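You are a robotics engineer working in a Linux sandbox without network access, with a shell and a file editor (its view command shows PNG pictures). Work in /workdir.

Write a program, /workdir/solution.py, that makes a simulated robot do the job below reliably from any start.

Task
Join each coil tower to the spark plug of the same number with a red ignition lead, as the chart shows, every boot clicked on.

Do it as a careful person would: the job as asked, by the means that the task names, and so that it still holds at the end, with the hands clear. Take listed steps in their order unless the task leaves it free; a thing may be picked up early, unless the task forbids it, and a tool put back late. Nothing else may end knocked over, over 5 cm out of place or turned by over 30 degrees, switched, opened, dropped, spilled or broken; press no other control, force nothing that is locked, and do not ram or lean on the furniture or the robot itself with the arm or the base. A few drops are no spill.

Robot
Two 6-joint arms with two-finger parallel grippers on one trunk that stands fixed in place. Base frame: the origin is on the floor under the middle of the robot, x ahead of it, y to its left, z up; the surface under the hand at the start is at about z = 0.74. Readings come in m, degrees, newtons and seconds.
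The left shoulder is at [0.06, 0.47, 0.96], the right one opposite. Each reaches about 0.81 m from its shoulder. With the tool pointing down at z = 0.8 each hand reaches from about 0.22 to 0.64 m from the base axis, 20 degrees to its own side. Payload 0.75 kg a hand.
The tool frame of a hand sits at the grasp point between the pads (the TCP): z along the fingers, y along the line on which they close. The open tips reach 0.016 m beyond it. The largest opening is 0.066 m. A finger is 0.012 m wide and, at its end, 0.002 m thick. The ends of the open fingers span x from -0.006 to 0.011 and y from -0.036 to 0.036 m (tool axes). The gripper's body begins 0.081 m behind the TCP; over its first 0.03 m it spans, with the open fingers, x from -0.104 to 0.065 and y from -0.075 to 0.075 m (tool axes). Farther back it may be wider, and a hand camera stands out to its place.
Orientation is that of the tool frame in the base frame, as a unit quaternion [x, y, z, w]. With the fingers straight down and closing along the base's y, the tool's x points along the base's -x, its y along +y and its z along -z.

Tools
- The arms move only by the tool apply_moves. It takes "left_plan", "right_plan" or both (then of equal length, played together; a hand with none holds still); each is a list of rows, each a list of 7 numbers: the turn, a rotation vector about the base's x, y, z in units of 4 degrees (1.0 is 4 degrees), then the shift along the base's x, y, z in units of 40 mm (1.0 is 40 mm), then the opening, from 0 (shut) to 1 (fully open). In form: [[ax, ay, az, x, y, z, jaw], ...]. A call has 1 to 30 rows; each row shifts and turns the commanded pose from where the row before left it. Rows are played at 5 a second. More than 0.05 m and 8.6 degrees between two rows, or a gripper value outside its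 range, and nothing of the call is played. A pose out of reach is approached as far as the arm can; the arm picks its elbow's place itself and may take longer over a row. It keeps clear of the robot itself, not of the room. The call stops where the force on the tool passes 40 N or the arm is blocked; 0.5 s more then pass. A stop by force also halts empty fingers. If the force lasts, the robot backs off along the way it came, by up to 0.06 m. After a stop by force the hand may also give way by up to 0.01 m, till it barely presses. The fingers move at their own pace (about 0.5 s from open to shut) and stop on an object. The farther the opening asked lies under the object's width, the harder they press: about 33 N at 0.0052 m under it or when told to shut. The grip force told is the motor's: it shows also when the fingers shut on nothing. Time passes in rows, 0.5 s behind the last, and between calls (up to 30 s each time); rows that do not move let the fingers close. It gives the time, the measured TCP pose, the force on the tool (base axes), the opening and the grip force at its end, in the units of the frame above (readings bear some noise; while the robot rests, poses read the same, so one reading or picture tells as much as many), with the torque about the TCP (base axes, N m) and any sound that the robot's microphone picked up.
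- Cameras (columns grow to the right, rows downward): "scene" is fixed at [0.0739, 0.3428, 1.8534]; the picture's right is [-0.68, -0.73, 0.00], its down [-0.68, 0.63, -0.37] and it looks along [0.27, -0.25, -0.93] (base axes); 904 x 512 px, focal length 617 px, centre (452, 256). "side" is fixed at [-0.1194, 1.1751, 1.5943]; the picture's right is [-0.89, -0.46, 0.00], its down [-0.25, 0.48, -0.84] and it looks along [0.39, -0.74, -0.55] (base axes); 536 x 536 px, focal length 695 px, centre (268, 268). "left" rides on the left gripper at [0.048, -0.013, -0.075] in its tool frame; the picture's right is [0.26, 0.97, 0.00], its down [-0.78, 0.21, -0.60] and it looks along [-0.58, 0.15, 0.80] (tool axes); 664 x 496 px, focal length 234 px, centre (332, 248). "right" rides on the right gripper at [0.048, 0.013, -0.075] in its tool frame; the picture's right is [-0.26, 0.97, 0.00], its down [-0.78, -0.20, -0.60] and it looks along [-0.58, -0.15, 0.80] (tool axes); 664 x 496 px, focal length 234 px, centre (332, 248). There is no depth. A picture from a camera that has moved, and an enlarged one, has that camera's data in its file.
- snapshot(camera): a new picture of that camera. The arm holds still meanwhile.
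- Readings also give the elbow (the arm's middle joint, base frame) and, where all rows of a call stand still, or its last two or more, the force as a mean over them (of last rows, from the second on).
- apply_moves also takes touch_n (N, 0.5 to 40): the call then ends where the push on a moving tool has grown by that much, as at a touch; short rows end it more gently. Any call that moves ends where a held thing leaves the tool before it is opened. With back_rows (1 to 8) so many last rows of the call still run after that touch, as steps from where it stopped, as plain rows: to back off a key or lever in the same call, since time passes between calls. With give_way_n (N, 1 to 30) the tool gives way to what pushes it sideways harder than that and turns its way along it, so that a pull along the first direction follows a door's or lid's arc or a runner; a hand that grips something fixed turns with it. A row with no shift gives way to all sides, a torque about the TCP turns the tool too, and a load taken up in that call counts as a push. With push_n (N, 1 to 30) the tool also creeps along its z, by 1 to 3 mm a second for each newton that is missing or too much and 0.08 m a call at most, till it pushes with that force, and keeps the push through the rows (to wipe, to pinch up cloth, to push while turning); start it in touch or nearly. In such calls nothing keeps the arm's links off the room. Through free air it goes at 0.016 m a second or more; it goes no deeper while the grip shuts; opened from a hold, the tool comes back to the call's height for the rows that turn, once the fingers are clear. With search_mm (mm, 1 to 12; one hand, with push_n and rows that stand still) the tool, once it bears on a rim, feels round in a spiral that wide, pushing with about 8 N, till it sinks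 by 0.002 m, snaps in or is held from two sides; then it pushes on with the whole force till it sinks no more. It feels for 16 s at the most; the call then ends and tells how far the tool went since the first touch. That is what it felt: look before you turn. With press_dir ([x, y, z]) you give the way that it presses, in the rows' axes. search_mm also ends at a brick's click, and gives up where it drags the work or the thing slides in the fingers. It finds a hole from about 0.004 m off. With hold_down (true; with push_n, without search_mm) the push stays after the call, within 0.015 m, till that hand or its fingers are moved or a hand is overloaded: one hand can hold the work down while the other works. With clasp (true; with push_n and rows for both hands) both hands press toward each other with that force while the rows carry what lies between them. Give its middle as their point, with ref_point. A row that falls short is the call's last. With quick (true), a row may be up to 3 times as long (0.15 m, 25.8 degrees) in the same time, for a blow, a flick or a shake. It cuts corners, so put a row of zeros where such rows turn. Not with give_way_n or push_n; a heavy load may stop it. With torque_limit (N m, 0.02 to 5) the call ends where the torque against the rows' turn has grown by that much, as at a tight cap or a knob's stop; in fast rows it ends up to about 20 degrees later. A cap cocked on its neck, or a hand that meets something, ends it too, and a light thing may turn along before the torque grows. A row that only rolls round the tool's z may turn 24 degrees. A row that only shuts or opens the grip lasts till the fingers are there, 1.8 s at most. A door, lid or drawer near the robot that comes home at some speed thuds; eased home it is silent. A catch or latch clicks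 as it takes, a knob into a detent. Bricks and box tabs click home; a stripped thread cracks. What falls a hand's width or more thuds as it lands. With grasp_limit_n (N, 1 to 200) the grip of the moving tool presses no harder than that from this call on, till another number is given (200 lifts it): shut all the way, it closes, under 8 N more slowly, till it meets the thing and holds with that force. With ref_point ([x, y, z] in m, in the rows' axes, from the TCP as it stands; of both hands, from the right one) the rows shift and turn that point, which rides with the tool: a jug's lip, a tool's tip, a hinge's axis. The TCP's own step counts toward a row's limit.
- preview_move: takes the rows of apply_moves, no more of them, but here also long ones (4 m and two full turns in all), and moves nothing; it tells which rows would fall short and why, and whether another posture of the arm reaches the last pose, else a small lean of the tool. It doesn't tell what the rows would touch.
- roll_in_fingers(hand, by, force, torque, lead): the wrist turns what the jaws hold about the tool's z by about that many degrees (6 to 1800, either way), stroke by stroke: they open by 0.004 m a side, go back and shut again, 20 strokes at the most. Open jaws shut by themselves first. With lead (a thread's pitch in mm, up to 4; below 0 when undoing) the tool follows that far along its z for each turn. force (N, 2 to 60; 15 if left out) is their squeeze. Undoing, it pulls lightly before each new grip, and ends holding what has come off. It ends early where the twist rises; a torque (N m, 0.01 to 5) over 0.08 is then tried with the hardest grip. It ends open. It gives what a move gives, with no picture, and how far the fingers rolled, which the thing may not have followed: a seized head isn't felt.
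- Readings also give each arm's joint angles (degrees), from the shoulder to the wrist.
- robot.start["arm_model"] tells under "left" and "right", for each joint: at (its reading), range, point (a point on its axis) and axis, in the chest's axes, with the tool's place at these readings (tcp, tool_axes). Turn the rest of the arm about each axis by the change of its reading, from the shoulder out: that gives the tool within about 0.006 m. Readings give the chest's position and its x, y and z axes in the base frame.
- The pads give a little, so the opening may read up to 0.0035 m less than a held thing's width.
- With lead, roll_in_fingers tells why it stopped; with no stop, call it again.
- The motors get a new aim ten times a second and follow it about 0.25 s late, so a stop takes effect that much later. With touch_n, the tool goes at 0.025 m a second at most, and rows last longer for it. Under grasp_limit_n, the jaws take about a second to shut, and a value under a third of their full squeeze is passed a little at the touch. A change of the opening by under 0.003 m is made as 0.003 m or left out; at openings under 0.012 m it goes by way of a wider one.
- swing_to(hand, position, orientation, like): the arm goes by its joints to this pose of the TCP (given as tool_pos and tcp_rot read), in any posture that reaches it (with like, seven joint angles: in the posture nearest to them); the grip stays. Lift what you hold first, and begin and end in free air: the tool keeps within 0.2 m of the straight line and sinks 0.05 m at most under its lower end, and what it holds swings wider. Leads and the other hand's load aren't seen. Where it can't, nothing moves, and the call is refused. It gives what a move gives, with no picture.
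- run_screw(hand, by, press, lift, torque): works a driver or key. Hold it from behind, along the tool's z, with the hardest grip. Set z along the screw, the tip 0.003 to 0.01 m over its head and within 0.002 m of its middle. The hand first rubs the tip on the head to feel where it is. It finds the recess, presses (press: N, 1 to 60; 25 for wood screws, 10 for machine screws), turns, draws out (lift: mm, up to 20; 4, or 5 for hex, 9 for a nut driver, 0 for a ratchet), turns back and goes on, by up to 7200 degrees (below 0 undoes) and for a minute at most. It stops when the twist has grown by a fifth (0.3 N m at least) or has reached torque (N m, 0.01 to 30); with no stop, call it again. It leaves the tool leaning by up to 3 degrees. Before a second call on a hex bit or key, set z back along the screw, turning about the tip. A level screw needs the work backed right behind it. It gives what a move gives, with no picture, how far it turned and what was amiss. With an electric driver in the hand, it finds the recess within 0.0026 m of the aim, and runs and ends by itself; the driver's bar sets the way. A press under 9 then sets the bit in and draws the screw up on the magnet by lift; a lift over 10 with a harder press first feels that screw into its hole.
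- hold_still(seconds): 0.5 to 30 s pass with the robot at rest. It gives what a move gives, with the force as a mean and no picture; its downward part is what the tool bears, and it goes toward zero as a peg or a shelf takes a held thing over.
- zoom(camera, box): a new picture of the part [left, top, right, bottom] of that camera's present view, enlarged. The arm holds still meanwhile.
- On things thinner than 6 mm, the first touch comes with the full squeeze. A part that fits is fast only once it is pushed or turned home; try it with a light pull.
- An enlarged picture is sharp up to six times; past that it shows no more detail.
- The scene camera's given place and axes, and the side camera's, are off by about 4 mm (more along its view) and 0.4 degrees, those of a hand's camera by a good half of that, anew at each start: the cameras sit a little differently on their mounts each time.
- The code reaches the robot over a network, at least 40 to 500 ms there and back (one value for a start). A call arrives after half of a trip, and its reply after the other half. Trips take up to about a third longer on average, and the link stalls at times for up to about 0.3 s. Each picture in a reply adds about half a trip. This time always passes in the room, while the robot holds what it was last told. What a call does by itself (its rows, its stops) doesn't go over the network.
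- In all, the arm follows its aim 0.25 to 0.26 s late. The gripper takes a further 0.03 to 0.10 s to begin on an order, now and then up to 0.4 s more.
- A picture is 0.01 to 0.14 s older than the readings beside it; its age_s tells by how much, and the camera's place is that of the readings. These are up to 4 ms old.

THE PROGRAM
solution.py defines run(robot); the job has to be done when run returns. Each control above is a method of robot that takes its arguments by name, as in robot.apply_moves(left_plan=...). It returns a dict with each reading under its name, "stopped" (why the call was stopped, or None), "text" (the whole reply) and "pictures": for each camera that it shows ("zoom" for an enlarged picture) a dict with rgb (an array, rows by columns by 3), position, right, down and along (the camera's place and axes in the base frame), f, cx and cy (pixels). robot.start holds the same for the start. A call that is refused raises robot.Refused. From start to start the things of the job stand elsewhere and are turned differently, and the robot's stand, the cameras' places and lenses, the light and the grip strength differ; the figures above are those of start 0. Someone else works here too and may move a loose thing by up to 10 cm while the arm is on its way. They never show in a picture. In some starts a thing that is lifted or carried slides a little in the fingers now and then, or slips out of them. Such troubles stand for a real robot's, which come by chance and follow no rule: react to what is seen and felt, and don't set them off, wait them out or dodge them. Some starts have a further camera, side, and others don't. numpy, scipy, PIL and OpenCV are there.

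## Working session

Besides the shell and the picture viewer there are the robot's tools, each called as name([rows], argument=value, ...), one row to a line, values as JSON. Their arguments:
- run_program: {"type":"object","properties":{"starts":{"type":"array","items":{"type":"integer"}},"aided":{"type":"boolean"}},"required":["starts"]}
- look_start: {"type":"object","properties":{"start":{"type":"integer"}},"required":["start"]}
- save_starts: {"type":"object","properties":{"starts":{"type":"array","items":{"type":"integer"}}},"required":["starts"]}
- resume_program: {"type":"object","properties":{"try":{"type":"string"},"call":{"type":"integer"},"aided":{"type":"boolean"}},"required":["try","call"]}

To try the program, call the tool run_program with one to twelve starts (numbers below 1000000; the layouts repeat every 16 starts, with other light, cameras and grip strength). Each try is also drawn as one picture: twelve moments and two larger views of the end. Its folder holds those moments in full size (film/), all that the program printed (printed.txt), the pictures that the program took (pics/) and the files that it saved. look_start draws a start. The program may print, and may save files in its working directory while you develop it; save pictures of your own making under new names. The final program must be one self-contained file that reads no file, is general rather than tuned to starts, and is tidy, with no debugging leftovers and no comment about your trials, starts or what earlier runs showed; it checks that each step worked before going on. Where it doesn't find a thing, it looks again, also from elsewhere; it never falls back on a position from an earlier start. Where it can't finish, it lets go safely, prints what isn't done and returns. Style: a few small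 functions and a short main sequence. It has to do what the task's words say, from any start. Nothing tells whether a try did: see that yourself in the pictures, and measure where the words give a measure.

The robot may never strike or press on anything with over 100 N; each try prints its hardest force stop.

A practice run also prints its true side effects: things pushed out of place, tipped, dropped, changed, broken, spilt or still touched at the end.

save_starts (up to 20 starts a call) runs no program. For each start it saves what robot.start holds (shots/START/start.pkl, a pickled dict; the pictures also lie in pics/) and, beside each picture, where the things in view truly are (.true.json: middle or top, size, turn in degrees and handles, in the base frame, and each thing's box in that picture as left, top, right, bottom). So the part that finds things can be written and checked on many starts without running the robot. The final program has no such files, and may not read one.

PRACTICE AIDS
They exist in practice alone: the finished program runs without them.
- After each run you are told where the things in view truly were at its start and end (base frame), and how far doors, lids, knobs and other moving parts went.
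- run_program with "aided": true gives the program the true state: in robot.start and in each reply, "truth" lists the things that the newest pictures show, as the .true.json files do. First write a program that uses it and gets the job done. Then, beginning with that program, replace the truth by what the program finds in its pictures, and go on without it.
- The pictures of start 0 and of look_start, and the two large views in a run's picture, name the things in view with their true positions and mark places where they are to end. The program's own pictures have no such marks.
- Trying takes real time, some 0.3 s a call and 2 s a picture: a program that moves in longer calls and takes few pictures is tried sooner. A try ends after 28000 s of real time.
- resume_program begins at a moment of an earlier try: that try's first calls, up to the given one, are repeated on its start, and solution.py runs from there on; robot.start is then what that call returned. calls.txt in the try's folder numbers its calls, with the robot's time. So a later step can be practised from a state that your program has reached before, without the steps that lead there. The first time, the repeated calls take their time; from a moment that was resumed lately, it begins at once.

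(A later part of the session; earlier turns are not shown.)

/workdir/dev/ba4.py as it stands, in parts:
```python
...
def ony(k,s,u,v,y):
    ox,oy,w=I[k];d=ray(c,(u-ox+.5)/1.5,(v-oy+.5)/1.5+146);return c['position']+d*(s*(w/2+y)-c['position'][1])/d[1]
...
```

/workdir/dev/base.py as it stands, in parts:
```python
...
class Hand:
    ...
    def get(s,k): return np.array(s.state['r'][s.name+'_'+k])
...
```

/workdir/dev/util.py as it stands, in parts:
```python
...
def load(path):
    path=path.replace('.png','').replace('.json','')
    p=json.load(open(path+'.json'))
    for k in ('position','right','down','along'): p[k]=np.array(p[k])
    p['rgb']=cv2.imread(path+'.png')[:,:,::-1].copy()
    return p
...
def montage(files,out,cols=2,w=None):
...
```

```bash
cd /workdir; mkdir -p src; cat > src/10_vision.py <<'E'
# ---------------------------------------------------------------- geometry

def turn(vector):
    """Rotation matrix of a rotation vector."""
    return cv2.Rodrigues(np.asarray(vector, float))[0]


def turn_of(matrix):
    """Rotation vector of a rotation matrix."""
    return Rotation.from_matrix(matrix).as_rotvec()


def frame(position=(0, 0, 0), axes=np.eye(3)):
    pose = np.eye(4)
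    pose[:3, :3], pose[:3, 3] = axes, position
    return pose


def heading(yaw, pitch=0.0, roll=0.0):
    """Axes whose x points along yaw, raised by pitch, and rolled about itself (degrees)."""
    return Rotation.from_euler("ZXY", [yaw, roll, -pitch], degrees=True).as_matrix()


def yaw_of(vector):
    return np.degrees(np.arctan2(vector[1], vector[0]))


def place(pose, points):
    return np.asarray(points, float) @ pose[:3, :3].T + pose[:3, 3]


def unit(vector):
    return vector / np.maximum(norm(vector, axis=-1, keepdims=True), 1e-12)


class Picture:
    """A picture with the pose and lens of its camera; pixel centres lie at whole numbers."""

    def __init__(self, data):
        self.rgb = data["rgb"].astype(np.float32)
        self.size = np.array(self.rgb.shape[1::-1])
        self.f, self.centre = data["f"], np.array([data["cx"], data["cy"]]) - 0.5
        axes = np.column_stack([data["right"], data["down"], data["along"]])
        self.pose = frame(data["position"], Rotation.from_matrix(axes).as_matrix())

    def local(self, points):
        return (np.asarray(points) - self.pose[:3, 3]) @ self.pose[:3, :3]

    def pixels(self, points):
        local = self.local(points)
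        return self.centre + self.f * local[..., :2] / np.maximum(local[..., 2:], 1e-4)

    def holds(self, pixels, margin=0):
        return ((pixels >= margin) & (pixels <= self.size - 1 - margin)).all(-1)

    def blurred(self, sigma):
        return cv2.GaussianBlur(self.rgb, (0, 0), sigma)


def sample(image, pixels):
    """The image's values at a two-dimensional array of pixel positions."""
    return cv2.remap(image, pixels.astype(np.float32), None, cv2.INTER_LINEAR, borderMode=cv2.BORDER_REPLICATE)


# ---------------------------------------------------------------- fitting outlines to pictures

# A part is a convex solid or a flat polygon. Its cue lists the changes of colour that may be
# met on leaving it; a part without a cue only hides others. Later parts hide earlier ones.
Part = namedtuple("Part", "points cue name flat", defaults=[False])
Edges = namedtuple("Edges", "points normals cues names")
Fit = namedtuple("Fit", "pose share spread")

LIGHTER, GREENER, YELLOWER = np.array([[1 / 3, 1 / 3, 1 / 3], [-1.5, 2, -0.5], [0.5, 0.5, -1]])
BRIGHT, DARK, RED, BRASS = ([cue] * 4 for cue in (-LIGHTER, LIGHTER, GREENER / 2, -YELLOWER))
NEUTRAL = [GREENER, -GREENER / 2, LIGHTER / 2, -LIGHTER / 2]
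BLACK = [GREENER, -GREENER / 2, LIGHTER / 2, LIGHTER / 2]


def outline(parts, pose, picture, hidden=None, spacing=4):
    """The visible points of the parts' outlines, with their outward normals in the picture."""
    owner = np.full(picture.size[::-1], -1, np.int16)
    ranks, found = {}, []
    for part in parts:
        world = place(pose, part.points[:, :3])
        corners = picture.pixels(world)
        if picture.local(world)[:, 2].min() < 0.004 or (corners.max(0) < 0).any() or (corners.min(0) > picture.size).any():
            continue
        ring = np.arange(len(corners)) if part.flat else cv2.convexHull(corners.astype(np.float32), returnPoints=False)[:, 0]
        if cv2.contourArea(corners[ring].astype(np.float32), True) < 0:
            ring = ring[::-1]
        rank = ranks.setdefault(part.name, len(ranks))
        cv2.fillPoly(owner, [np.round(corners[ring] * 4).astype(np.int32)], rank, shift=2)
        if part.cue is not None:
            sides = corners[np.roll(ring, -1)] - corners[ring]
            ends = np.r_[0, np.cumsum(norm(sides, axis=1))]
            along = np.arange(spacing / 2, ends[-1], spacing)
            side = np.searchsorted(ends, along) - 1
            share = ((along - ends[side]) / np.diff(ends)[side])[:, None]
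            points = part.points[ring[side]] * (1 - share) + part.points[np.roll(ring, -1)[side]] * share
            found.append((points, unit(sides[side])[:, ::-1] * [1, -1], np.tile(part.cue, (len(side), 1, 1)), np.full(len(side), rank)))
    if not found:
        return Edges(np.zeros((0, 3)), np.zeros((0, 2)), np.zeros((0, 4, 3)), np.array([], str))
    if hidden is not None:
        owner[hidden] = len(ranks)
    points, normals, cues, rank = map(np.concatenate, zip(*found))
    pixels = picture.pixels(place(pose, points[:, :3]))
    inner, outer = (owner[tuple(np.clip(np.round(pixels + k * normals), 0, picture.size - 1).astype(int).T[::-1])] for k in (-1, 2))
    seen = picture.holds(pixels, 4) & (inner <= rank) & (outer < rank)
    return Edges(points[seen], normals[seen], cues[seen].astype(np.float32), np.array(list(ranks))[rank[seen]])


def cover(parts, pose, picture, margin=0):
    """The pixels that convex parts take up."""
    mask = np.zeros(picture.size[::-1], np.uint8)
    for part in parts:
        corners = np.clip(picture.pixels(place(pose, part.points[:, :3])), -3e4, 3e4)
        cv2.fillConvexPoly(mask, cv2.convexHull(np.round(corners).astype(np.int32)), 1)
    return cv2.dilate(mask, np.ones((2 * margin + 1,) * 2, np.uint8)) > 0


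def contrast(inside, outside, cues):
    """How strongly the colour changes from inside to outside in a way that the cues allow."""
    change = ((outside - inside) @ cues.transpose(0, 2, 1)).max(-1)
    return change / ((inside + outside).mean(-1, keepdims=True).mean(1) / 2 + 25)


def search(parts, poses, picture, hidden=None, blur=2.0, count=250):
    """Of poses that lie close together, the one whose outline suits the picture best, and its score."""
    edges = outline(parts, poses[len(poses) // 2], picture, hidden)
    if len(edges.points) < 10:
        return poses[len(poses) // 2], 0.0
    pick = slice(None, None, 1 + len(edges.points) // count)
    points, step, cues = edges.points[pick], edges.normals[pick, None] * blur, edges.cues[pick]
    image, scores = picture.blurred(blur / 2), []
    for batch in np.array_split(poses, 1 + len(poses) // 2000):
        pixels = picture.pixels((batch[:, :3, :3] @ points.T + batch[:, :3, 3:]).transpose(2, 0, 1))
        inside, outside = sample(image, pixels - step), sample(image, pixels + step)
        change = ((outside - inside) @ cues.transpose(0, 2, 1)).max(-1) / ((inside + outside).mean(-1) / 2 + 25)
        scores.append((np.tanh(change / 0.3) * picture.holds(pixels)).mean(0))
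    scores = np.concatenate(scores)
    return poses[scores.argmax()], scores.max()


def pose_grid(pose, shifts, step, turns=(0,), axis=(0, 0, 1)):
    """Poses round a given one: shifted along up to three base vectors and turned about its origin."""
    offsets = np.zeros((1, 3))
    for shift in np.asarray(shifts, float):
        count = int(round(norm(shift) / step))
        offsets = (offsets[:, None] + np.linspace(-1, 1, 2 * count + 1)[:, None] * shift).reshape(-1, 3)
    poses = np.array([frame(pose[:3, 3], turn(np.radians(angle) * np.asarray(axis)) @ pose[:3, :3]) for angle in turns])
    poses = np.repeat(poses, len(offsets), 0)
    poses[:, :3, 3] += np.tile(offsets, (len(turns), 1))
    return poses


def match(edges, pose, picture, image, reach):
    """For each outline point: the pixel of the picture's edge near it, and that edge's weight."""
    pixels = picture.pixels(place(pose, edges.points[:, :3]))
    offsets = np.arange(-reach - 2, reach + 2.1, 0.5)
    line = pixels[:, None] + offsets[:, None] * edges.normals[:, None]
    across = edges.normals[:, None, ::-1] * [1, -1]
    colours = sum(sample(image, line + k * across) for k in (-1.5, 0, 1.5)) / 3
    strength = contrast(colours[:, :-6], colours[:, 6:], edges.cues)
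    before, middle, after = strength[:, :-2], strength[:, 1:-1], strength[:, 2:]
    offsets = offsets[4:-4]
    merit = np.where((middle > before) & (middle >= after), middle, 0) * np.exp(-0.7 * (offsets / reach) ** 2)
    best = np.arange(len(pixels)), merit.argmax(1)
    bend = np.minimum(before[best] - 2 * middle[best] + after[best], -1e-6)
    offset = offsets[best[1]] + 0.25 * np.clip((before[best] - after[best]) / bend, -1, 1)
    return pixels + offset[:, None] * edges.normals, np.clip((merit[best] - 0.04) / 0.16, 0, 1)


def refine(parts, start, views, sigma, prior=None, reaches=(8, 5, 3, 3)):
    """Fits a pose to the edges in (picture, hidden) views. sigma: how far it may differ from the
    prior, as shifts (m) along and turns (degrees) about its own axes."""
    pose, prior = start, start if prior is None else prior
    firmness = np.diag(1 / np.r_[sigma[:3], np.radians(sigma[3:])] ** 2)
    images = [picture.blurred(0.8) for picture, _ in views]
    for reach in reaches:
        sets = []
        for (picture, hidden), image in zip(views, images):
            edges = outline(parts, pose, picture, hidden)
            if len(edges.points):
                sets.append((picture, edges, *match(edges, pose, picture, image, reach)))
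        if not sets:
            return Fit(start, 0.0, inv(firmness))
        for scale in reach * np.array([1, 0.6, 0.4, 0.3]):
            slope, miss, weight = map(np.concatenate, zip(*[(*misfit(pose, *s[:3]), s[3]) for s in sets]))
            weight = weight / (1 + (miss / scale) ** 2) ** 2
            certainty = slope.T * (weight / EDGE_NOISE ** 2)
            back = inv(pose) @ prior
            spread = inv(certainty @ slope + firmness)
            step = spread @ (certainty @ miss + firmness @ np.r_[back[:3, 3], turn_of(back[:3, :3])])
            pose = pose @ frame(step[:3], turn(step[3:]))
    return Fit(pose, weight.mean(), spread)


def misfit(pose, picture, edges, targets):
    """How the outline points move along their normals as the pose changes, and how far they have to."""
    points = edges.points[:, :3]
    world = place(pose, points)
    local = picture.local(world)
    slope = np.c_[edges.normals, -(edges.normals * local[:, :2]).sum(1) / local[:, 2]] * picture.f / local[:, 2:]
    slope = slope @ picture.pose[:3, :3].T @ pose[:3, :3]
    return np.c_[slope, np.cross(points, slope)], ((targets - picture.pixels(world)) * edges.normals).sum(1)


E
cat > src/00_head.py <<'E'
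"""Joins each coil tower to the spark plug of the same number with an ignition lead."""
from collections import namedtuple

import cv2
import numpy as np
from numpy.linalg import inv, norm
from scipy.spatial.transform import Rotation

MM = 0.001
EDGE_NOISE = 2.0


E
cat > dev/mdl.py <<'E'
import sys; sys.path.insert(0,'/workdir/dev')
exec(open('/workdir/src/00_head.py').read()+open('/workdir/src/10_vision.py').read())
import util,pickle,glob
np.set_printoptions(precision=2,suppress=True,linewidth=200)
GLYPHS={1:[(-1.6,9.8),(-6.3,6.8),(-6.3,3.6),(-1.6,6.4),(-1.6,-6.7),(-6.4,-6.7),(-6.4,-9.7),(7,-9.7),(7,-6.7),(2.4,-6.7),(2.4,9.8)],
2:[(-3.9,9),(-5.8,7.2),(-6.8,4.1),(-3.1,3.9),(-2.3,5.8),(-.2,6.7),(1.8,5.9),(2.3,4.2),(1.4,2),(-4,-2.8),(-6,-5.3),(-7.1,-7.3),(-7.1,-9.8),(6.3,-9.8),(6.3,-6.7),(-2.5,-6.7),(-1.1,-4.8),(4,-.5),(5.6,1.7),(6.2,4.5),(5.4,7.4),(3.7,8.9),(-.3,9.9)],
3:[(-.3,9.9),(-3.7,9.2),(-6,7.4),(-6.9,4.5),(-3.2,4.2),(-2.3,6.2),(-.3,6.8),(1.6,5.9),(2.2,4.2),(1.3,2.3),(-2.4,1.8),(-2.4,-1.3),(.4,-1.5),(2,-2.3),(2.6,-4),(1.6,-6),(-.6,-6.6),(-2.6,-5.8),(-3.5,-3.7),(-7.4,-4.1),(-6.4,-7.1),(-4.3,-8.9),(-.5,-9.8),(3.6,-9),(5.8,-6.9),(6.5,-3.9),(5.5,-1.3),(2.5,.2),(5.2,2),(6.1,4.7),(5.4,7.4),(3.4,9.2)],
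4:[(.9,9.9),(-7.6,-2.7),(-7.6,-5.7),(1.2,-5.7),(1.2,-9.8),(5,-9.8),(5,-5.7),(7.6,-5.7),(7.6,-2.7),(5,-2.7),(5,9.9)]}
def box(x,y,z,r=0):
    c=np.array([(a,b,c) for a in x for b in y for c in z],float)
    if r==0: return c*MM
    inward=np.sign(c.mean(0)-c); d=unit(np.array([(a,b,c) for a in range(3) for b in range(3) for c in range(3)][1:],float))
    return ((c+inward*r)[:,None]-inward[:,None]*d*r).reshape(-1,3)*MM
def lathe(profile,y=0,z=0,n=32):
    a=np.arange(n)*2*np.pi/n
    return np.concatenate([np.c_[np.full(n,x),y+r*np.cos(a),z+r*np.sin(a)] for x,r in profile])*MM
RIG=dict(bx0=24,bx1=110,by=204,bz0=-50,bz1=-44,rx0=83,rx1=89,ry=203,rz=72,cx=26.6,cy0=23,cy1=187,cz=46,cr=5,px=50.5,py0=-191,py1=-10,pz=46,pr=2,
 lx0=39,lx1=74,ly0=50,ly1=159,lz=51,ty=165,tp=40,qy=-35,qp=45,qz=0,gz=29.5,hz=29.3,gs=1,hs=1,gy=0,hy=0,
 t1=1,tr0=2,tr1=3,t2=4.5,tr2=4.2,t3=8,tr3=6.2,t4=21,q0=-2,q1=4,qr1=3.8,q2=7,qr2=5.5,q3=33,sy=82,sz0=52,sz1=67.5)
def rig(p,order=(4,1,3,2)):
    g=type('P',(),p);ys=np.linspace(-1,1,9);parts=[]
    parts+=[Part(box((g.bx0,g.bx1),(a*g.by,b*g.by),(g.bz0,g.bz1)),BLACK,'base') for a,b in zip(ys,ys[1:])]
    parts+=[Part(box((g.rx0,g.rx1),(a*g.ry,b*g.ry),(g.bz1,g.rz)),RED,'red') for a,b in zip(ys,ys[1:])]
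    parts+=[Part(box((g.rx0,g.rx0),(-g.sy,g.sy),(g.sz0,g.sz1)),BRIGHT,'label')]
    parts+=[Part(box((g.px,g.rx0),(g.py0,g.py1),(g.bz1,g.pz),g.pr),NEUTRAL,'head'),Part(box((g.cx,g.rx0),(g.cy0,g.cy1),(g.bz1,g.cz),g.cr),BLACK,'coil'),
       Part(box((g.lx0,g.lx1),(g.ly0,g.ly1),(g.cz,g.lz)),None,'lid')]
    for i in range(4):
        y=g.ty-g.tp*i;G=np.array(GLYPHS[order[i]])*g.gs
        parts+=[Part(np.c_[np.full(len(G),g.cx),y+g.gy-G[:,0],g.gz+G[:,1]]*MM,BRIGHT,f'D{i}',True)]
        parts+=[Part(lathe([(g.t2,g.tr2),(g.t3,g.tr3),(g.t4,g.tr3)],y),BRIGHT,f'T{i}'),Part(lathe([(0,g.tr0),(g.t1,g.tr1),(g.t2,g.tr1)],y),BRASS,f't{i}')]
        y=g.qy-g.qp*i;G=np.array(GLYPHS[i+1])*g.hs
        parts+=[Part(np.c_[np.full(len(G),g.px),y+g.hy-G[:,0],g.hz+G[:,1]]*MM,DARK,f'E{i}',True)]
        parts+=[Part(lathe([(g.q1,g.qr1),(g.q2,g.qr2),(g.q3,g.qr2)],y,g.qz),BRIGHT,f'P{i}'),Part(lathe([(g.q0,3.2),(g.q1,3.2)],y,g.qz),None,f'p{i}')]
    return parts
FIN=dict(x0=-.5,x1=8.6,z0=13.5,t=2,nx=19,ny=5.7,nz=-39.6,no=24,fx=-19,fy=7,fz=-57,kx=15.5,kz=-51.5,kr=8.5,ky=7,ko=25.2,cx0=-17.5,cx1=19.5)
def fingers(p,w):
    g=type('P',(),p);parts=[];a=np.arange(20)*np.pi/10
    blade=np.array([(g.x0,0,g.z0),(g.x1,0,g.z0),(g.x0,g.t,g.z0),(g.x1,g.t,g.z0),(g.nx,g.ny,g.nz),(g.nx,g.no,g.nz),(g.fx,g.fy,g.fz),(g.fx,g.ko,g.fz)])
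    kn=np.concatenate([np.c_[g.kx+g.kr*np.cos(a),np.full(20,y),g.kz+g.kr*np.sin(a)] for y in (g.ky,g.ko)])
    for s in(-1,1):
        for P,c in((blade,BLACK),(kn,BLACK),(box((g.cx0,g.cx1),(7.5,g.ko),(-72,-58))/MM,None)):
            parts.append(Part((P*MM+[0,w/2,0])*[1,s,1],c,f'f{s}'))
    return parts
GREY=dict(r0=9.7,x1=.8,r1=10.1,x2=3,x3=4,r=9.5,x4=29,x5=30.5,x6=32,r6=10.1,x7=40,r7=5,r8=4.6,x8=44)
BLK=dict(r0=9.2,x1=.8,r1=9.6,x2=3,x3=4,r=9.0,x4=45,x5=46.5,x6=48,r6=9.6,x7=56,r7=5,r8=4.6,x8=60)
def boot(p):
    g=type('P',(),p)
    return [Part(lathe([(-x,r) for x,r in pr]),NEUTRAL,'boot') for pr in([(0,g.r0),(g.x1,g.r1),(g.x2,g.r1),(g.x3,g.r)],[(g.x3,g.r),(g.x4,g.r)],[(g.x4,g.r),(g.x5,g.r6),(g.x6,g.r6),(g.x7,g.r7)],[(g.x7,g.r7),(g.x8,g.r8)])]
def with_slopes(make,p,keys):
    base=make(p);D=[make(dict(p,**{k:p[k]+1e-3})) for k in keys]
    return [b._replace(points=np.hstack([b.points]+[(d[i].points-b.points)/1e-3 for d in D])) for i,b in enumerate(base)]
def bundle(makes,p,keys,views,poses,ids,sig,psig,rounds=(5,4,3,3,3,3)):
    p=dict(p);p0=dict(p);poses=list(poses);priors=list(poses);n=len(keys);N=n+6*len(poses)
    for reach in rounds:
        H=np.zeros((N,N));b=np.zeros(N);ws=[]
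        for make,(pic,hid),i in zip(makes,views,ids):
            e=outline(with_slopes(make,p,keys),poses[i],pic,hid);t,w=match(e,poses[i],pic,pic.blurred(.8),reach);J,m=misfit(poses[i],pic,e,t)
            A=np.zeros((len(m),N));A[:,:n]=(e.points[:,3:].reshape(len(m),n,3)*J[:,None,:3]).sum(2);A[:,n+6*i:n+6*i+6]=J
            w=w/(1+(m/(reach*.5))**2)**2;ws.append(w.mean());H+=A.T*w@A;b+=A.T@(w*m)
        for j,k in enumerate(keys): s=psig.get(k,psig['*']);H[j,j]+=1/s**2;b[j]+=(p0[k]-p[k])/s**2
        F=1/np.r_[sig[:3],np.radians(sig[3:])]**2
        for i in range(len(poses)):
            k=slice(n+6*i,n+6*i+6);d=inv(poses[i])@priors[i];H[k,k]+=np.diag(F);b[k]+=F*np.r_[d[:3,3],turn_of(d[:3,:3])]
        C=inv(H);x=C@b
        for j,k in enumerate(keys): p[k]+=x[j]
        poses=[T@frame(x[n+6*i:n+6*i+3],turn(x[n+6*i+3:n+6*i+6])) for i,T in enumerate(poses)]
    print('share',np.array(ws));print(', '.join(f'{k}={p[k]:.2f}({np.sqrt(C[j,j]):.2f})' for j,k in enumerate(keys)))
    return p,poses
def draw(parts,T,pic,hid=None,im=None,gamma=.7):
    if im is None: im=np.ascontiguousarray((255*(pic.rgb/255)**gamma).astype(np.uint8)[:,:,::-1])
    e=outline(parts,T,pic,hid)
    if len(e.points):
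        t,w=match(e,T,pic,pic.blurred(.8),3);J,m=misfit(T,pic,e,t)
        for q,a,b in zip(pic.pixels(place(T,e.points[:,:3])),w,m): cv2.circle(im,tuple(np.round(q).astype(int)),1,(0,255,255) if a>.3 and abs(b)<1.2 else (255,0,255),-1)
    return im
def pic(f): return Picture(util.load(f))
MOUNT={s:frame([.0468,-s*.0124,-.0754],Rotation.from_matrix(np.array([[s*.2568,.9665,0],[-.7758,s*.2066,-.5961],[-.5764,s*.1524,.8028]]).T).as_matrix()) for s in(1,-1)}
E
cat > dev/ba5.py <<'E'
from mdl import *
V=[];M=[];T=[];ids=[]
for i in range(16):
    for s,n in((1,'left'),(-1,'right')):
        p=pic(f'shots/{i}/pics/000_{n}');p.pose=MOUNT[s];parts=fingers(FIN,.066)
        t,sc=search(parts,pose_grid(np.eye(4),np.eye(3)*.006,.001),p,blur=3)
        f=refine(parts,t,[(p,None)],[.004]*3+[.3]*3);V.append((p,None));M.append(lambda p:fingers(p,.066));T.append(f.pose);ids.append(len(T)-1)
for f,w in(('004',.066),('007',.04),('010',.04)):
    p=pic(f'runs/003_start0/pics/{f}_left');p.pose=MOUNT[1];V.append((p,None));M.append(lambda p,w=w:fingers(p,w));ids.append(0)
keys=[k for k in FIN if k[0]!='c']
p,T=bundle(M,FIN,keys,V,T,ids,[.01]*3+[.2]*3,{'*':1.})
t=np.array([x[:3,3] for x in T])*1000;print(t.mean(0),t.std(0),np.abs(t-t.mean(0)).max(0),t[0],np.degrees([turn_of(x[:3,:3]) for x in T]).std(0))
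util.montage([draw(M[i](p),T[ids[i]],V[i][0]) for i in(4,7,33)],'pics/a.png',3)
pickle.dump((p,T),open('dev/fin.pkl','wb'))
E
time python3 dev/ba5.py
```

```text
share [0.7  0.73 0.69 0.69 0.67 0.65 0.69 0.67 0.63 0.68 0.61 0.62 0.62 0.65 0.67 0.69 0.68 0.68 0.67 0.67 0.66 0.62 0.7  0.66 0.7  0.63 0.54 0.64 0.7  0.67 0.64 0.64 0.69 0.7  0.66]
x0=0.98(0.44), x1=9.75(0.44), z0=9.31(0.50), t=2.25(0.18), nx=19.66(0.44), ny=5.70(1.00), nz=-39.20(0.51), no=22.27(0.21), fx=-21.82(0.45), fy=6.06(0.08), fz=-55.27(0.49), kx=15.12(0.45), kz=-49.88(0.49), kr=8.31(0.07), ky=6.64(0.92), ko=26.41(0.32)
[-2.49 -0.1   7.82] [1.76 1.34 2.56] [3.8  3.   4.49] [-2.41  0.49  7.22] [0.11 0.13 0.11]
real	0m4.985s
user	0m5.773s
sys	0m0.748s
```

View /workdir/pics/a.png

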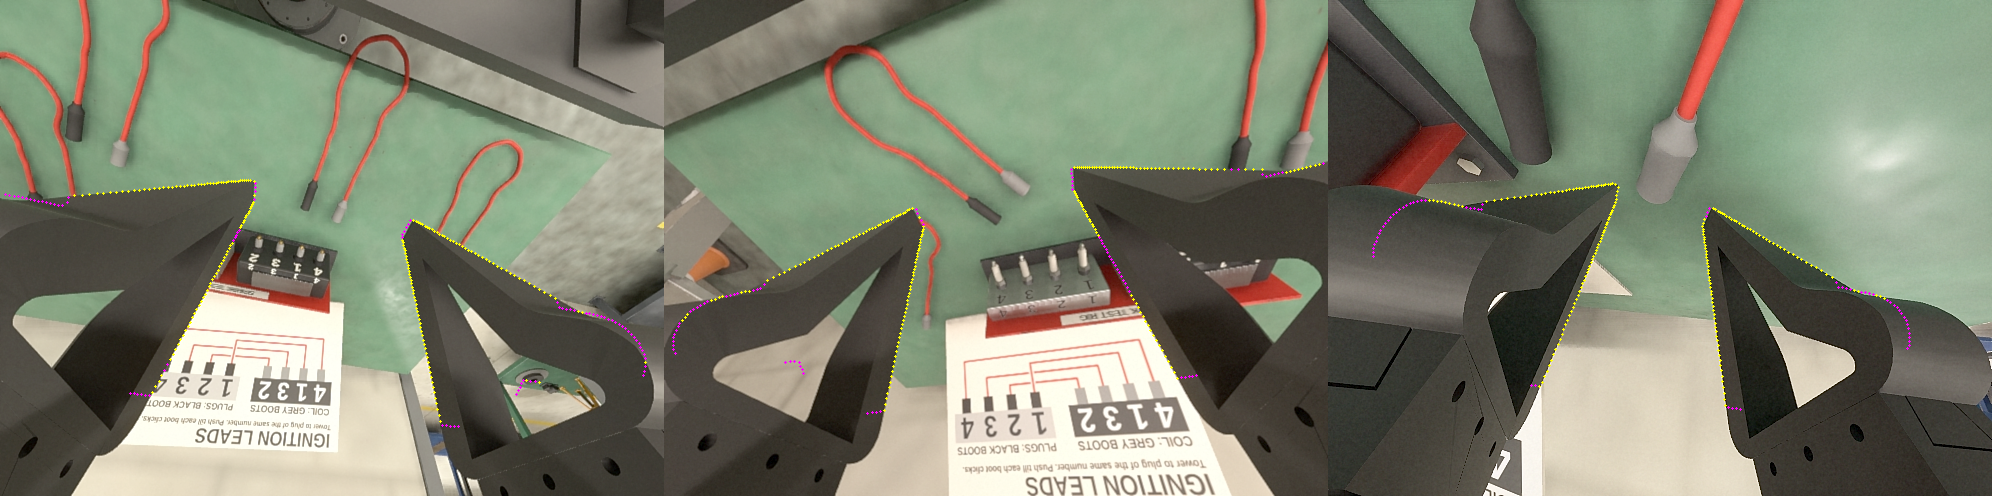

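```bash
cd /workdir; cat >> dev/ba4.py <<'E'
for uv in [(1800,228),(1850,240),(1900,265),(1935,295),(1949,330),(1943,362)]: print('knuckle7',ony('B',1,*uv,7.3))
for uv in [(1820,745),(1870,775),(1900,820),(1910,860)]: print('knuckle25',ony('D',1,*uv,25.2))
for uv in [(1190,615),(1130,640),(1085,690),(1064,750)]: print('knuckle25',ony('D',-1,*uv,25.2))
for a in [('B',1,1660,440),('C',1,602,960),('D',1,1543,955),('B',-1,1200,410),('C',-1,292,937),('D',-1,1358,940)]: print('front',ony(*a,5.5),ony(*a,4.5))
E
python3 dev/ba4.py | tail -20
```

```text
knuckle7 [ 20.3  40.3 -41. ]
knuckle7 [ 24.   40.3 -46.1]
knuckle7 [ 25.9  40.3 -51.1]
knuckle7 [ 26.   40.3 -54.9]
knuckle7 [ 24.5  40.3 -57.8]
knuckle7 [ 21.9  40.3 -59.7]
knuckle25 [ 25.7  34.5 -45.5]
knuckle25 [ 27.2  34.5 -51.2]
knuckle25 [ 26.1  34.5 -55.8]
knuckle25 [ 24.1  34.5 -58.8]
knuckle25 [ 26.8 -34.5 -47.9]
knuckle25 [ 27.8 -34.5 -53.8]
knuckle25 [ 26.4 -34.5 -57.8]
knuckle25 [ 23.6 -34.5 -60.4]
front [-24.8  38.5 -54.7] [-23.5  37.5 -55.1]
front [-24.2  25.5 -55. ] [-22.3  24.5 -55.5]
front [-23.7  14.8 -55.1] [-21.1  13.9 -55.9]
front [-22.6 -38.5 -56.8] [-19.9 -37.5 -57.5]
front [-16.7 -25.5 -57.8] [-11.7 -24.5 -59.1]
front [  7.5 -14.8 -64.2] [ 26.4 -13.8 -69.6]
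```

```bash
cd /workdir; python3 - <<'E'
s=open('dev/mdl.py').read()
s=s.replace("fx=-19,fy=7,fz=-57,kx=15.5,kz=-51.5,kr=8.5,ky=7,ko=25.2,cx0=-17.5","fx=-21,fy=5,fz=-56.5,kx=18.5,kz=-52.5,kr=8.2,ky=7.3,ko=25.2,cx0=-19")
s=s.replace("box((g.cx0,g.cx1),(7.5,g.ko),(-72,-58))","box((g.cx0,g.cx1),(6,g.ko),(-72,-55))")
s=s.replace("H[k,k]+=np.diag(F);b[k]+=F*np.r_[d[:3,3],turn_of(d[:3,:3])]","G=F*(1e6 if i in fixed else 1);H[k,k]+=np.diag(G);b[k]+=G*np.r_[d[:3,3],turn_of(d[:3,:3])]").replace("rounds=(5,4,3,3,3,3))","rounds=(5,4,3,3,3,3),fixed=())")
open('dev/mdl.py','w').write(s)
s=open('dev/ba5.py').read()
s=s.replace("p,T=bundle(M,FIN,keys,V,T,ids,[.01]*3+[.2]*3,{'*':1.})","T[0]=frame([0,.00038,0]);p,T=bundle(M,FIN,keys,V,T,ids,[.01]*3+[.2]*3,{'*':.3},rounds=(8,8,5,4,3,3),fixed=(0,))")
s=s.replace("('010',.04))","('010',.04),('016',.0187))")
s=s.replace("(4,7,33)","(4,33,35)")
open('dev/ba5.py','w').write(s)
E
python3 dev/ba5.py
```

```text
share [0.78 0.82 0.81 0.85 0.83 0.75 0.79 0.78 0.76 0.82 0.79 0.7  0.76 0.77 0.79 0.79 0.8  0.79 0.76 0.8  0.81 0.77 0.79 0.75 0.78 0.77 0.67 0.78 0.83 0.79 0.79 0.76 0.78 0.78 0.74 0.58]
x0=-1.73(0.04), x1=8.09(0.05), z0=14.42(0.08), t=2.26(0.13), nx=19.06(0.08), ny=5.70(0.30), nz=-39.28(0.25), no=24.88(0.18), fx=-25.04(0.10), fy=6.14(0.05), fz=-54.02(0.08), kx=18.31(0.09), kz=-51.33(0.05), kr=8.90(0.08), ky=7.08(0.22), ko=26.25(0.06)
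[-0.19 -0.1   0.75] [1.79 1.37 2.59] [3.84 2.86 4.83] [-0.01  0.36  0.01] [0.16 0.16 0.16]
```

View /workdir/pics/a.png

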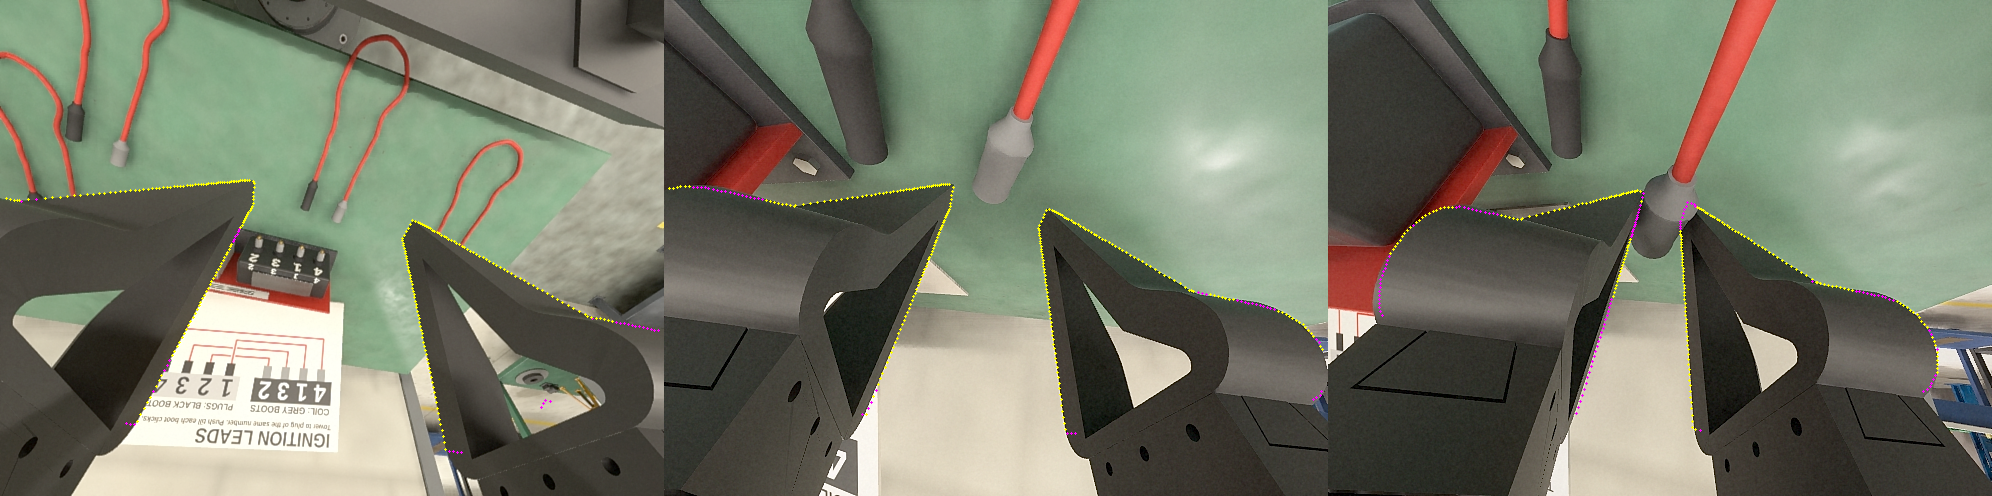

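```bash
cd /workdir; python3 - <<'E'
s=open('dev/mdl.py').read()
a=s.index("FIN=dict");b=s.index("\n",a)
s=s[:a]+"FIN=dict(x0=-1.9,x1=7.9,z0=15.2,t=2.2,nx=18.9,ny=5.7,nz=-38.5,no=24.9,fx=-25.2,fy=6.1,fz=-53.3,kx=18.1,kz=-50.6,kr=8.9,ky=7.1,ko=26.2,cx0=-22,cx1=19.5)"+s[b:]
s+='''
TOOL0={(0,1):pickle.load(open('/workdir/dev/fin.pkl','rb'))[1][0]@frame([.0002,.0001,-.00075]),(0,-1):pickle.load(open('/workdir/dev/fin.pkl','rb'))[1][1]@frame([.0002,.0001,-.00075])}
def fmask(p,s,w,m=None): return cover(fingers(FIN,w),p.pose@inv(MOUNT[s])@TOOL0[0,s],p,m or int(p.f/100)+1)
'''
open('dev/mdl.py','w').write(s)
E
cat > dev/ba6.py <<'E'
from mdl import *
import time
T0=frame([.504,.076,.790]);V=[];T=[];parts=rig(RIG);names=[]
fs=[(f,1) for f in sorted(glob.glob('runs/004_start0/pics/*zoom.png'))[:10]+sorted(glob.glob('runs/006_start0/pics/*zoom.png'))[:7]]
f7=sorted(glob.glob('runs/007_start0/pics/*zoom.png'));fs+=[(f,-1) for f in f7[:3]]+[(f,1) for f in f7[3:]]
t0=time.time()
for f,s in fs:
    p=pic(f);h=fmask(p,s,.066);best=None
    for a in(-4,0,4):
        R=turn(p.pose[:3,2]*np.radians(a));c=p.pose[:3,3];S=frame(c-R@c,R)@T0
        g=pose_grid(S,[p.pose[:3,0]*.025,p.pose[:3,1]*.025],.0015)
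        t,sc=search(parts,g,p,h,blur=p.f/150)
        if best is None or sc>best[1]: best=t,sc
    r=refine(parts,best[0],[(p,h)],[.02]*3+[5]*3,reaches=(16,12,8,5,3))
    V.append((p,h));T.append(r.pose);names.append(f);print(f[-12:-9],round(best[1],2),round(r.share,2),end=' | ')
print(time.time()-t0)
for f in('003','004','005'):
    p=pic(f'runs/002_start0/pics/{f}_zoom');t,sc=search(parts,pose_grid(T0,[p.pose[:3,0]*.015,p.pose[:3,1]*.015],.001),p,blur=3)
    r=refine(parts,t,[(p,None)],[.005]*3+[.5]*3);V.append((p,None));T.append(r.pose);names.append(f);print(f,sc,r.share,r.pose[:3,3]*1000)
keys=[k for k in RIG if k not in('ty','tp','q0','lx0','lx1','ly0','ly1','lz')]
p,T=bundle([rig]*len(V),RIG,keys,V,T,range(len(V)),[.01]*3+[2]*3,{'*':.3,'gs':.02,'hs':.02},rounds=(10,8,6,5,4,3,3))
util.montage([draw(rig(p),T[i],*V[i]) for i in(0,6,8,14,17,-2)],'pics/a.png',3)
pickle.dump((p,T,names),open('dev/rig.pkl','wb'))
E
time python3 dev/ba6.py
```

```text
102 0.74 0.38 | 104 0.81 0.47 | 107 0.64 0.39 | 109 0.82 0.46 | 111 0.67 0.45 | 114 0.54 0.36 | 116 0.51 0.46 | 118 0.73 0.5 | 121 0.63 0.41 | 123 0.75 0.4 | 007 0.72 0.33 | 010 0.69 0.47 | 013 0.53 0.35 | 017 0.79 0.48 | 020 0.42 0.48 | 024 0.7 0.45 | 027 0.62 0.4 | 009 0.52 0.41 | 012 0.45 0.4 | 015 0.55 0.38 | 021 0.73 0.31 | 023 0.61 0.31 | 025 0.6 0.3 | 027 0.74 0.31 | 029 0.7 0.32 | 032 0.68 0.33 | 034 0.67 0.36 | 036 0.69 0.35 | 038 0.64 0.36 | 040 0.67 0.35 | 042 0.66 0.35 | 045 0.62 0.33 | 047 0.72 0.35 | 049 0.72 0.34 | 051 0.63 0.35 | 053 0.63 0.34 | 055 0.77 0.32 | 058 0.59 0.34 | 060 0.66 0.36 | 062 0.64 0.32 | 064 0.63 0.36 | 066 0.66 0.28 | 068 0.72 0.32 | 071 0.64 0.42 | 9.930566310882568
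003 0.7865467 0.36595456695704187 [507.38  74.77 787.15]
004 0.7767518 0.3545492500648652 [509.45  73.71 782.6 ]
005 0.65579623 0.320456081670487 [505.81  73.97 795.86]
share [0.83 0.78 0.8  0.75 0.79 0.83 0.82 0.74 0.8  0.83 0.72 0.79 0.88 0.83 0.71 0.59 0.56 0.73 0.72 0.49 0.84 0.85 0.83 0.84 0.85 0.85 0.83 0.85 0.8  0.85 0.85 0.82 0.83 0.84 0.85 0.84 0.83 0.82 0.85
 0.82 0.85 0.84 0.83 0.84 0.7  0.81 0.65]
bx0=25.16(0.09), bx1=110.02(0.30), by=206.65(0.06), bz0=-50.74(0.08), bz1=-46.00(0.07), rx0=83.04(0.07), rx1=89.27(0.08), ry=204.33(0.07), rz=71.77(0.05), cx=26.99(0.06), cy0=20.82(0.04), cy1=188.28(0.04), cz=45.51(0.05), cr=3.46(0.10), px=51.17(0.07), py0=-194.13(0.08), py1=-10.14(0.05), pz=46.17(0.05), pr=2.57(0.11), qy=-34.93(0.04), qp=44.94(0.02), qz=-0.01(0.07), gz=29.94(0.01), hz=29.87(0.05), gs=1.00(0.00), hs=0.98(0.00), gy=-0.20(0.01), hy=-0.14(0.02), t1=-0.30(0.07), tr0=3.12(0.01), tr1=2.98(0.02), t2=3.85(0.06), tr2=4.79(0.03), t3=6.68(0.07), tr3=6.23(0.01), t4=20.08(0.06), q1=4.11(0.28), qr1=3.53(0.12), q2=8.75(0.13), qr2=5.18(0.01), q3=35.67(0.08), sy=84.98(0.04), sz0=53.58(0.04), sz1=69.71(0.04)
real	0m33.808s
user	0m55.683s
sys	0m1.484s
```

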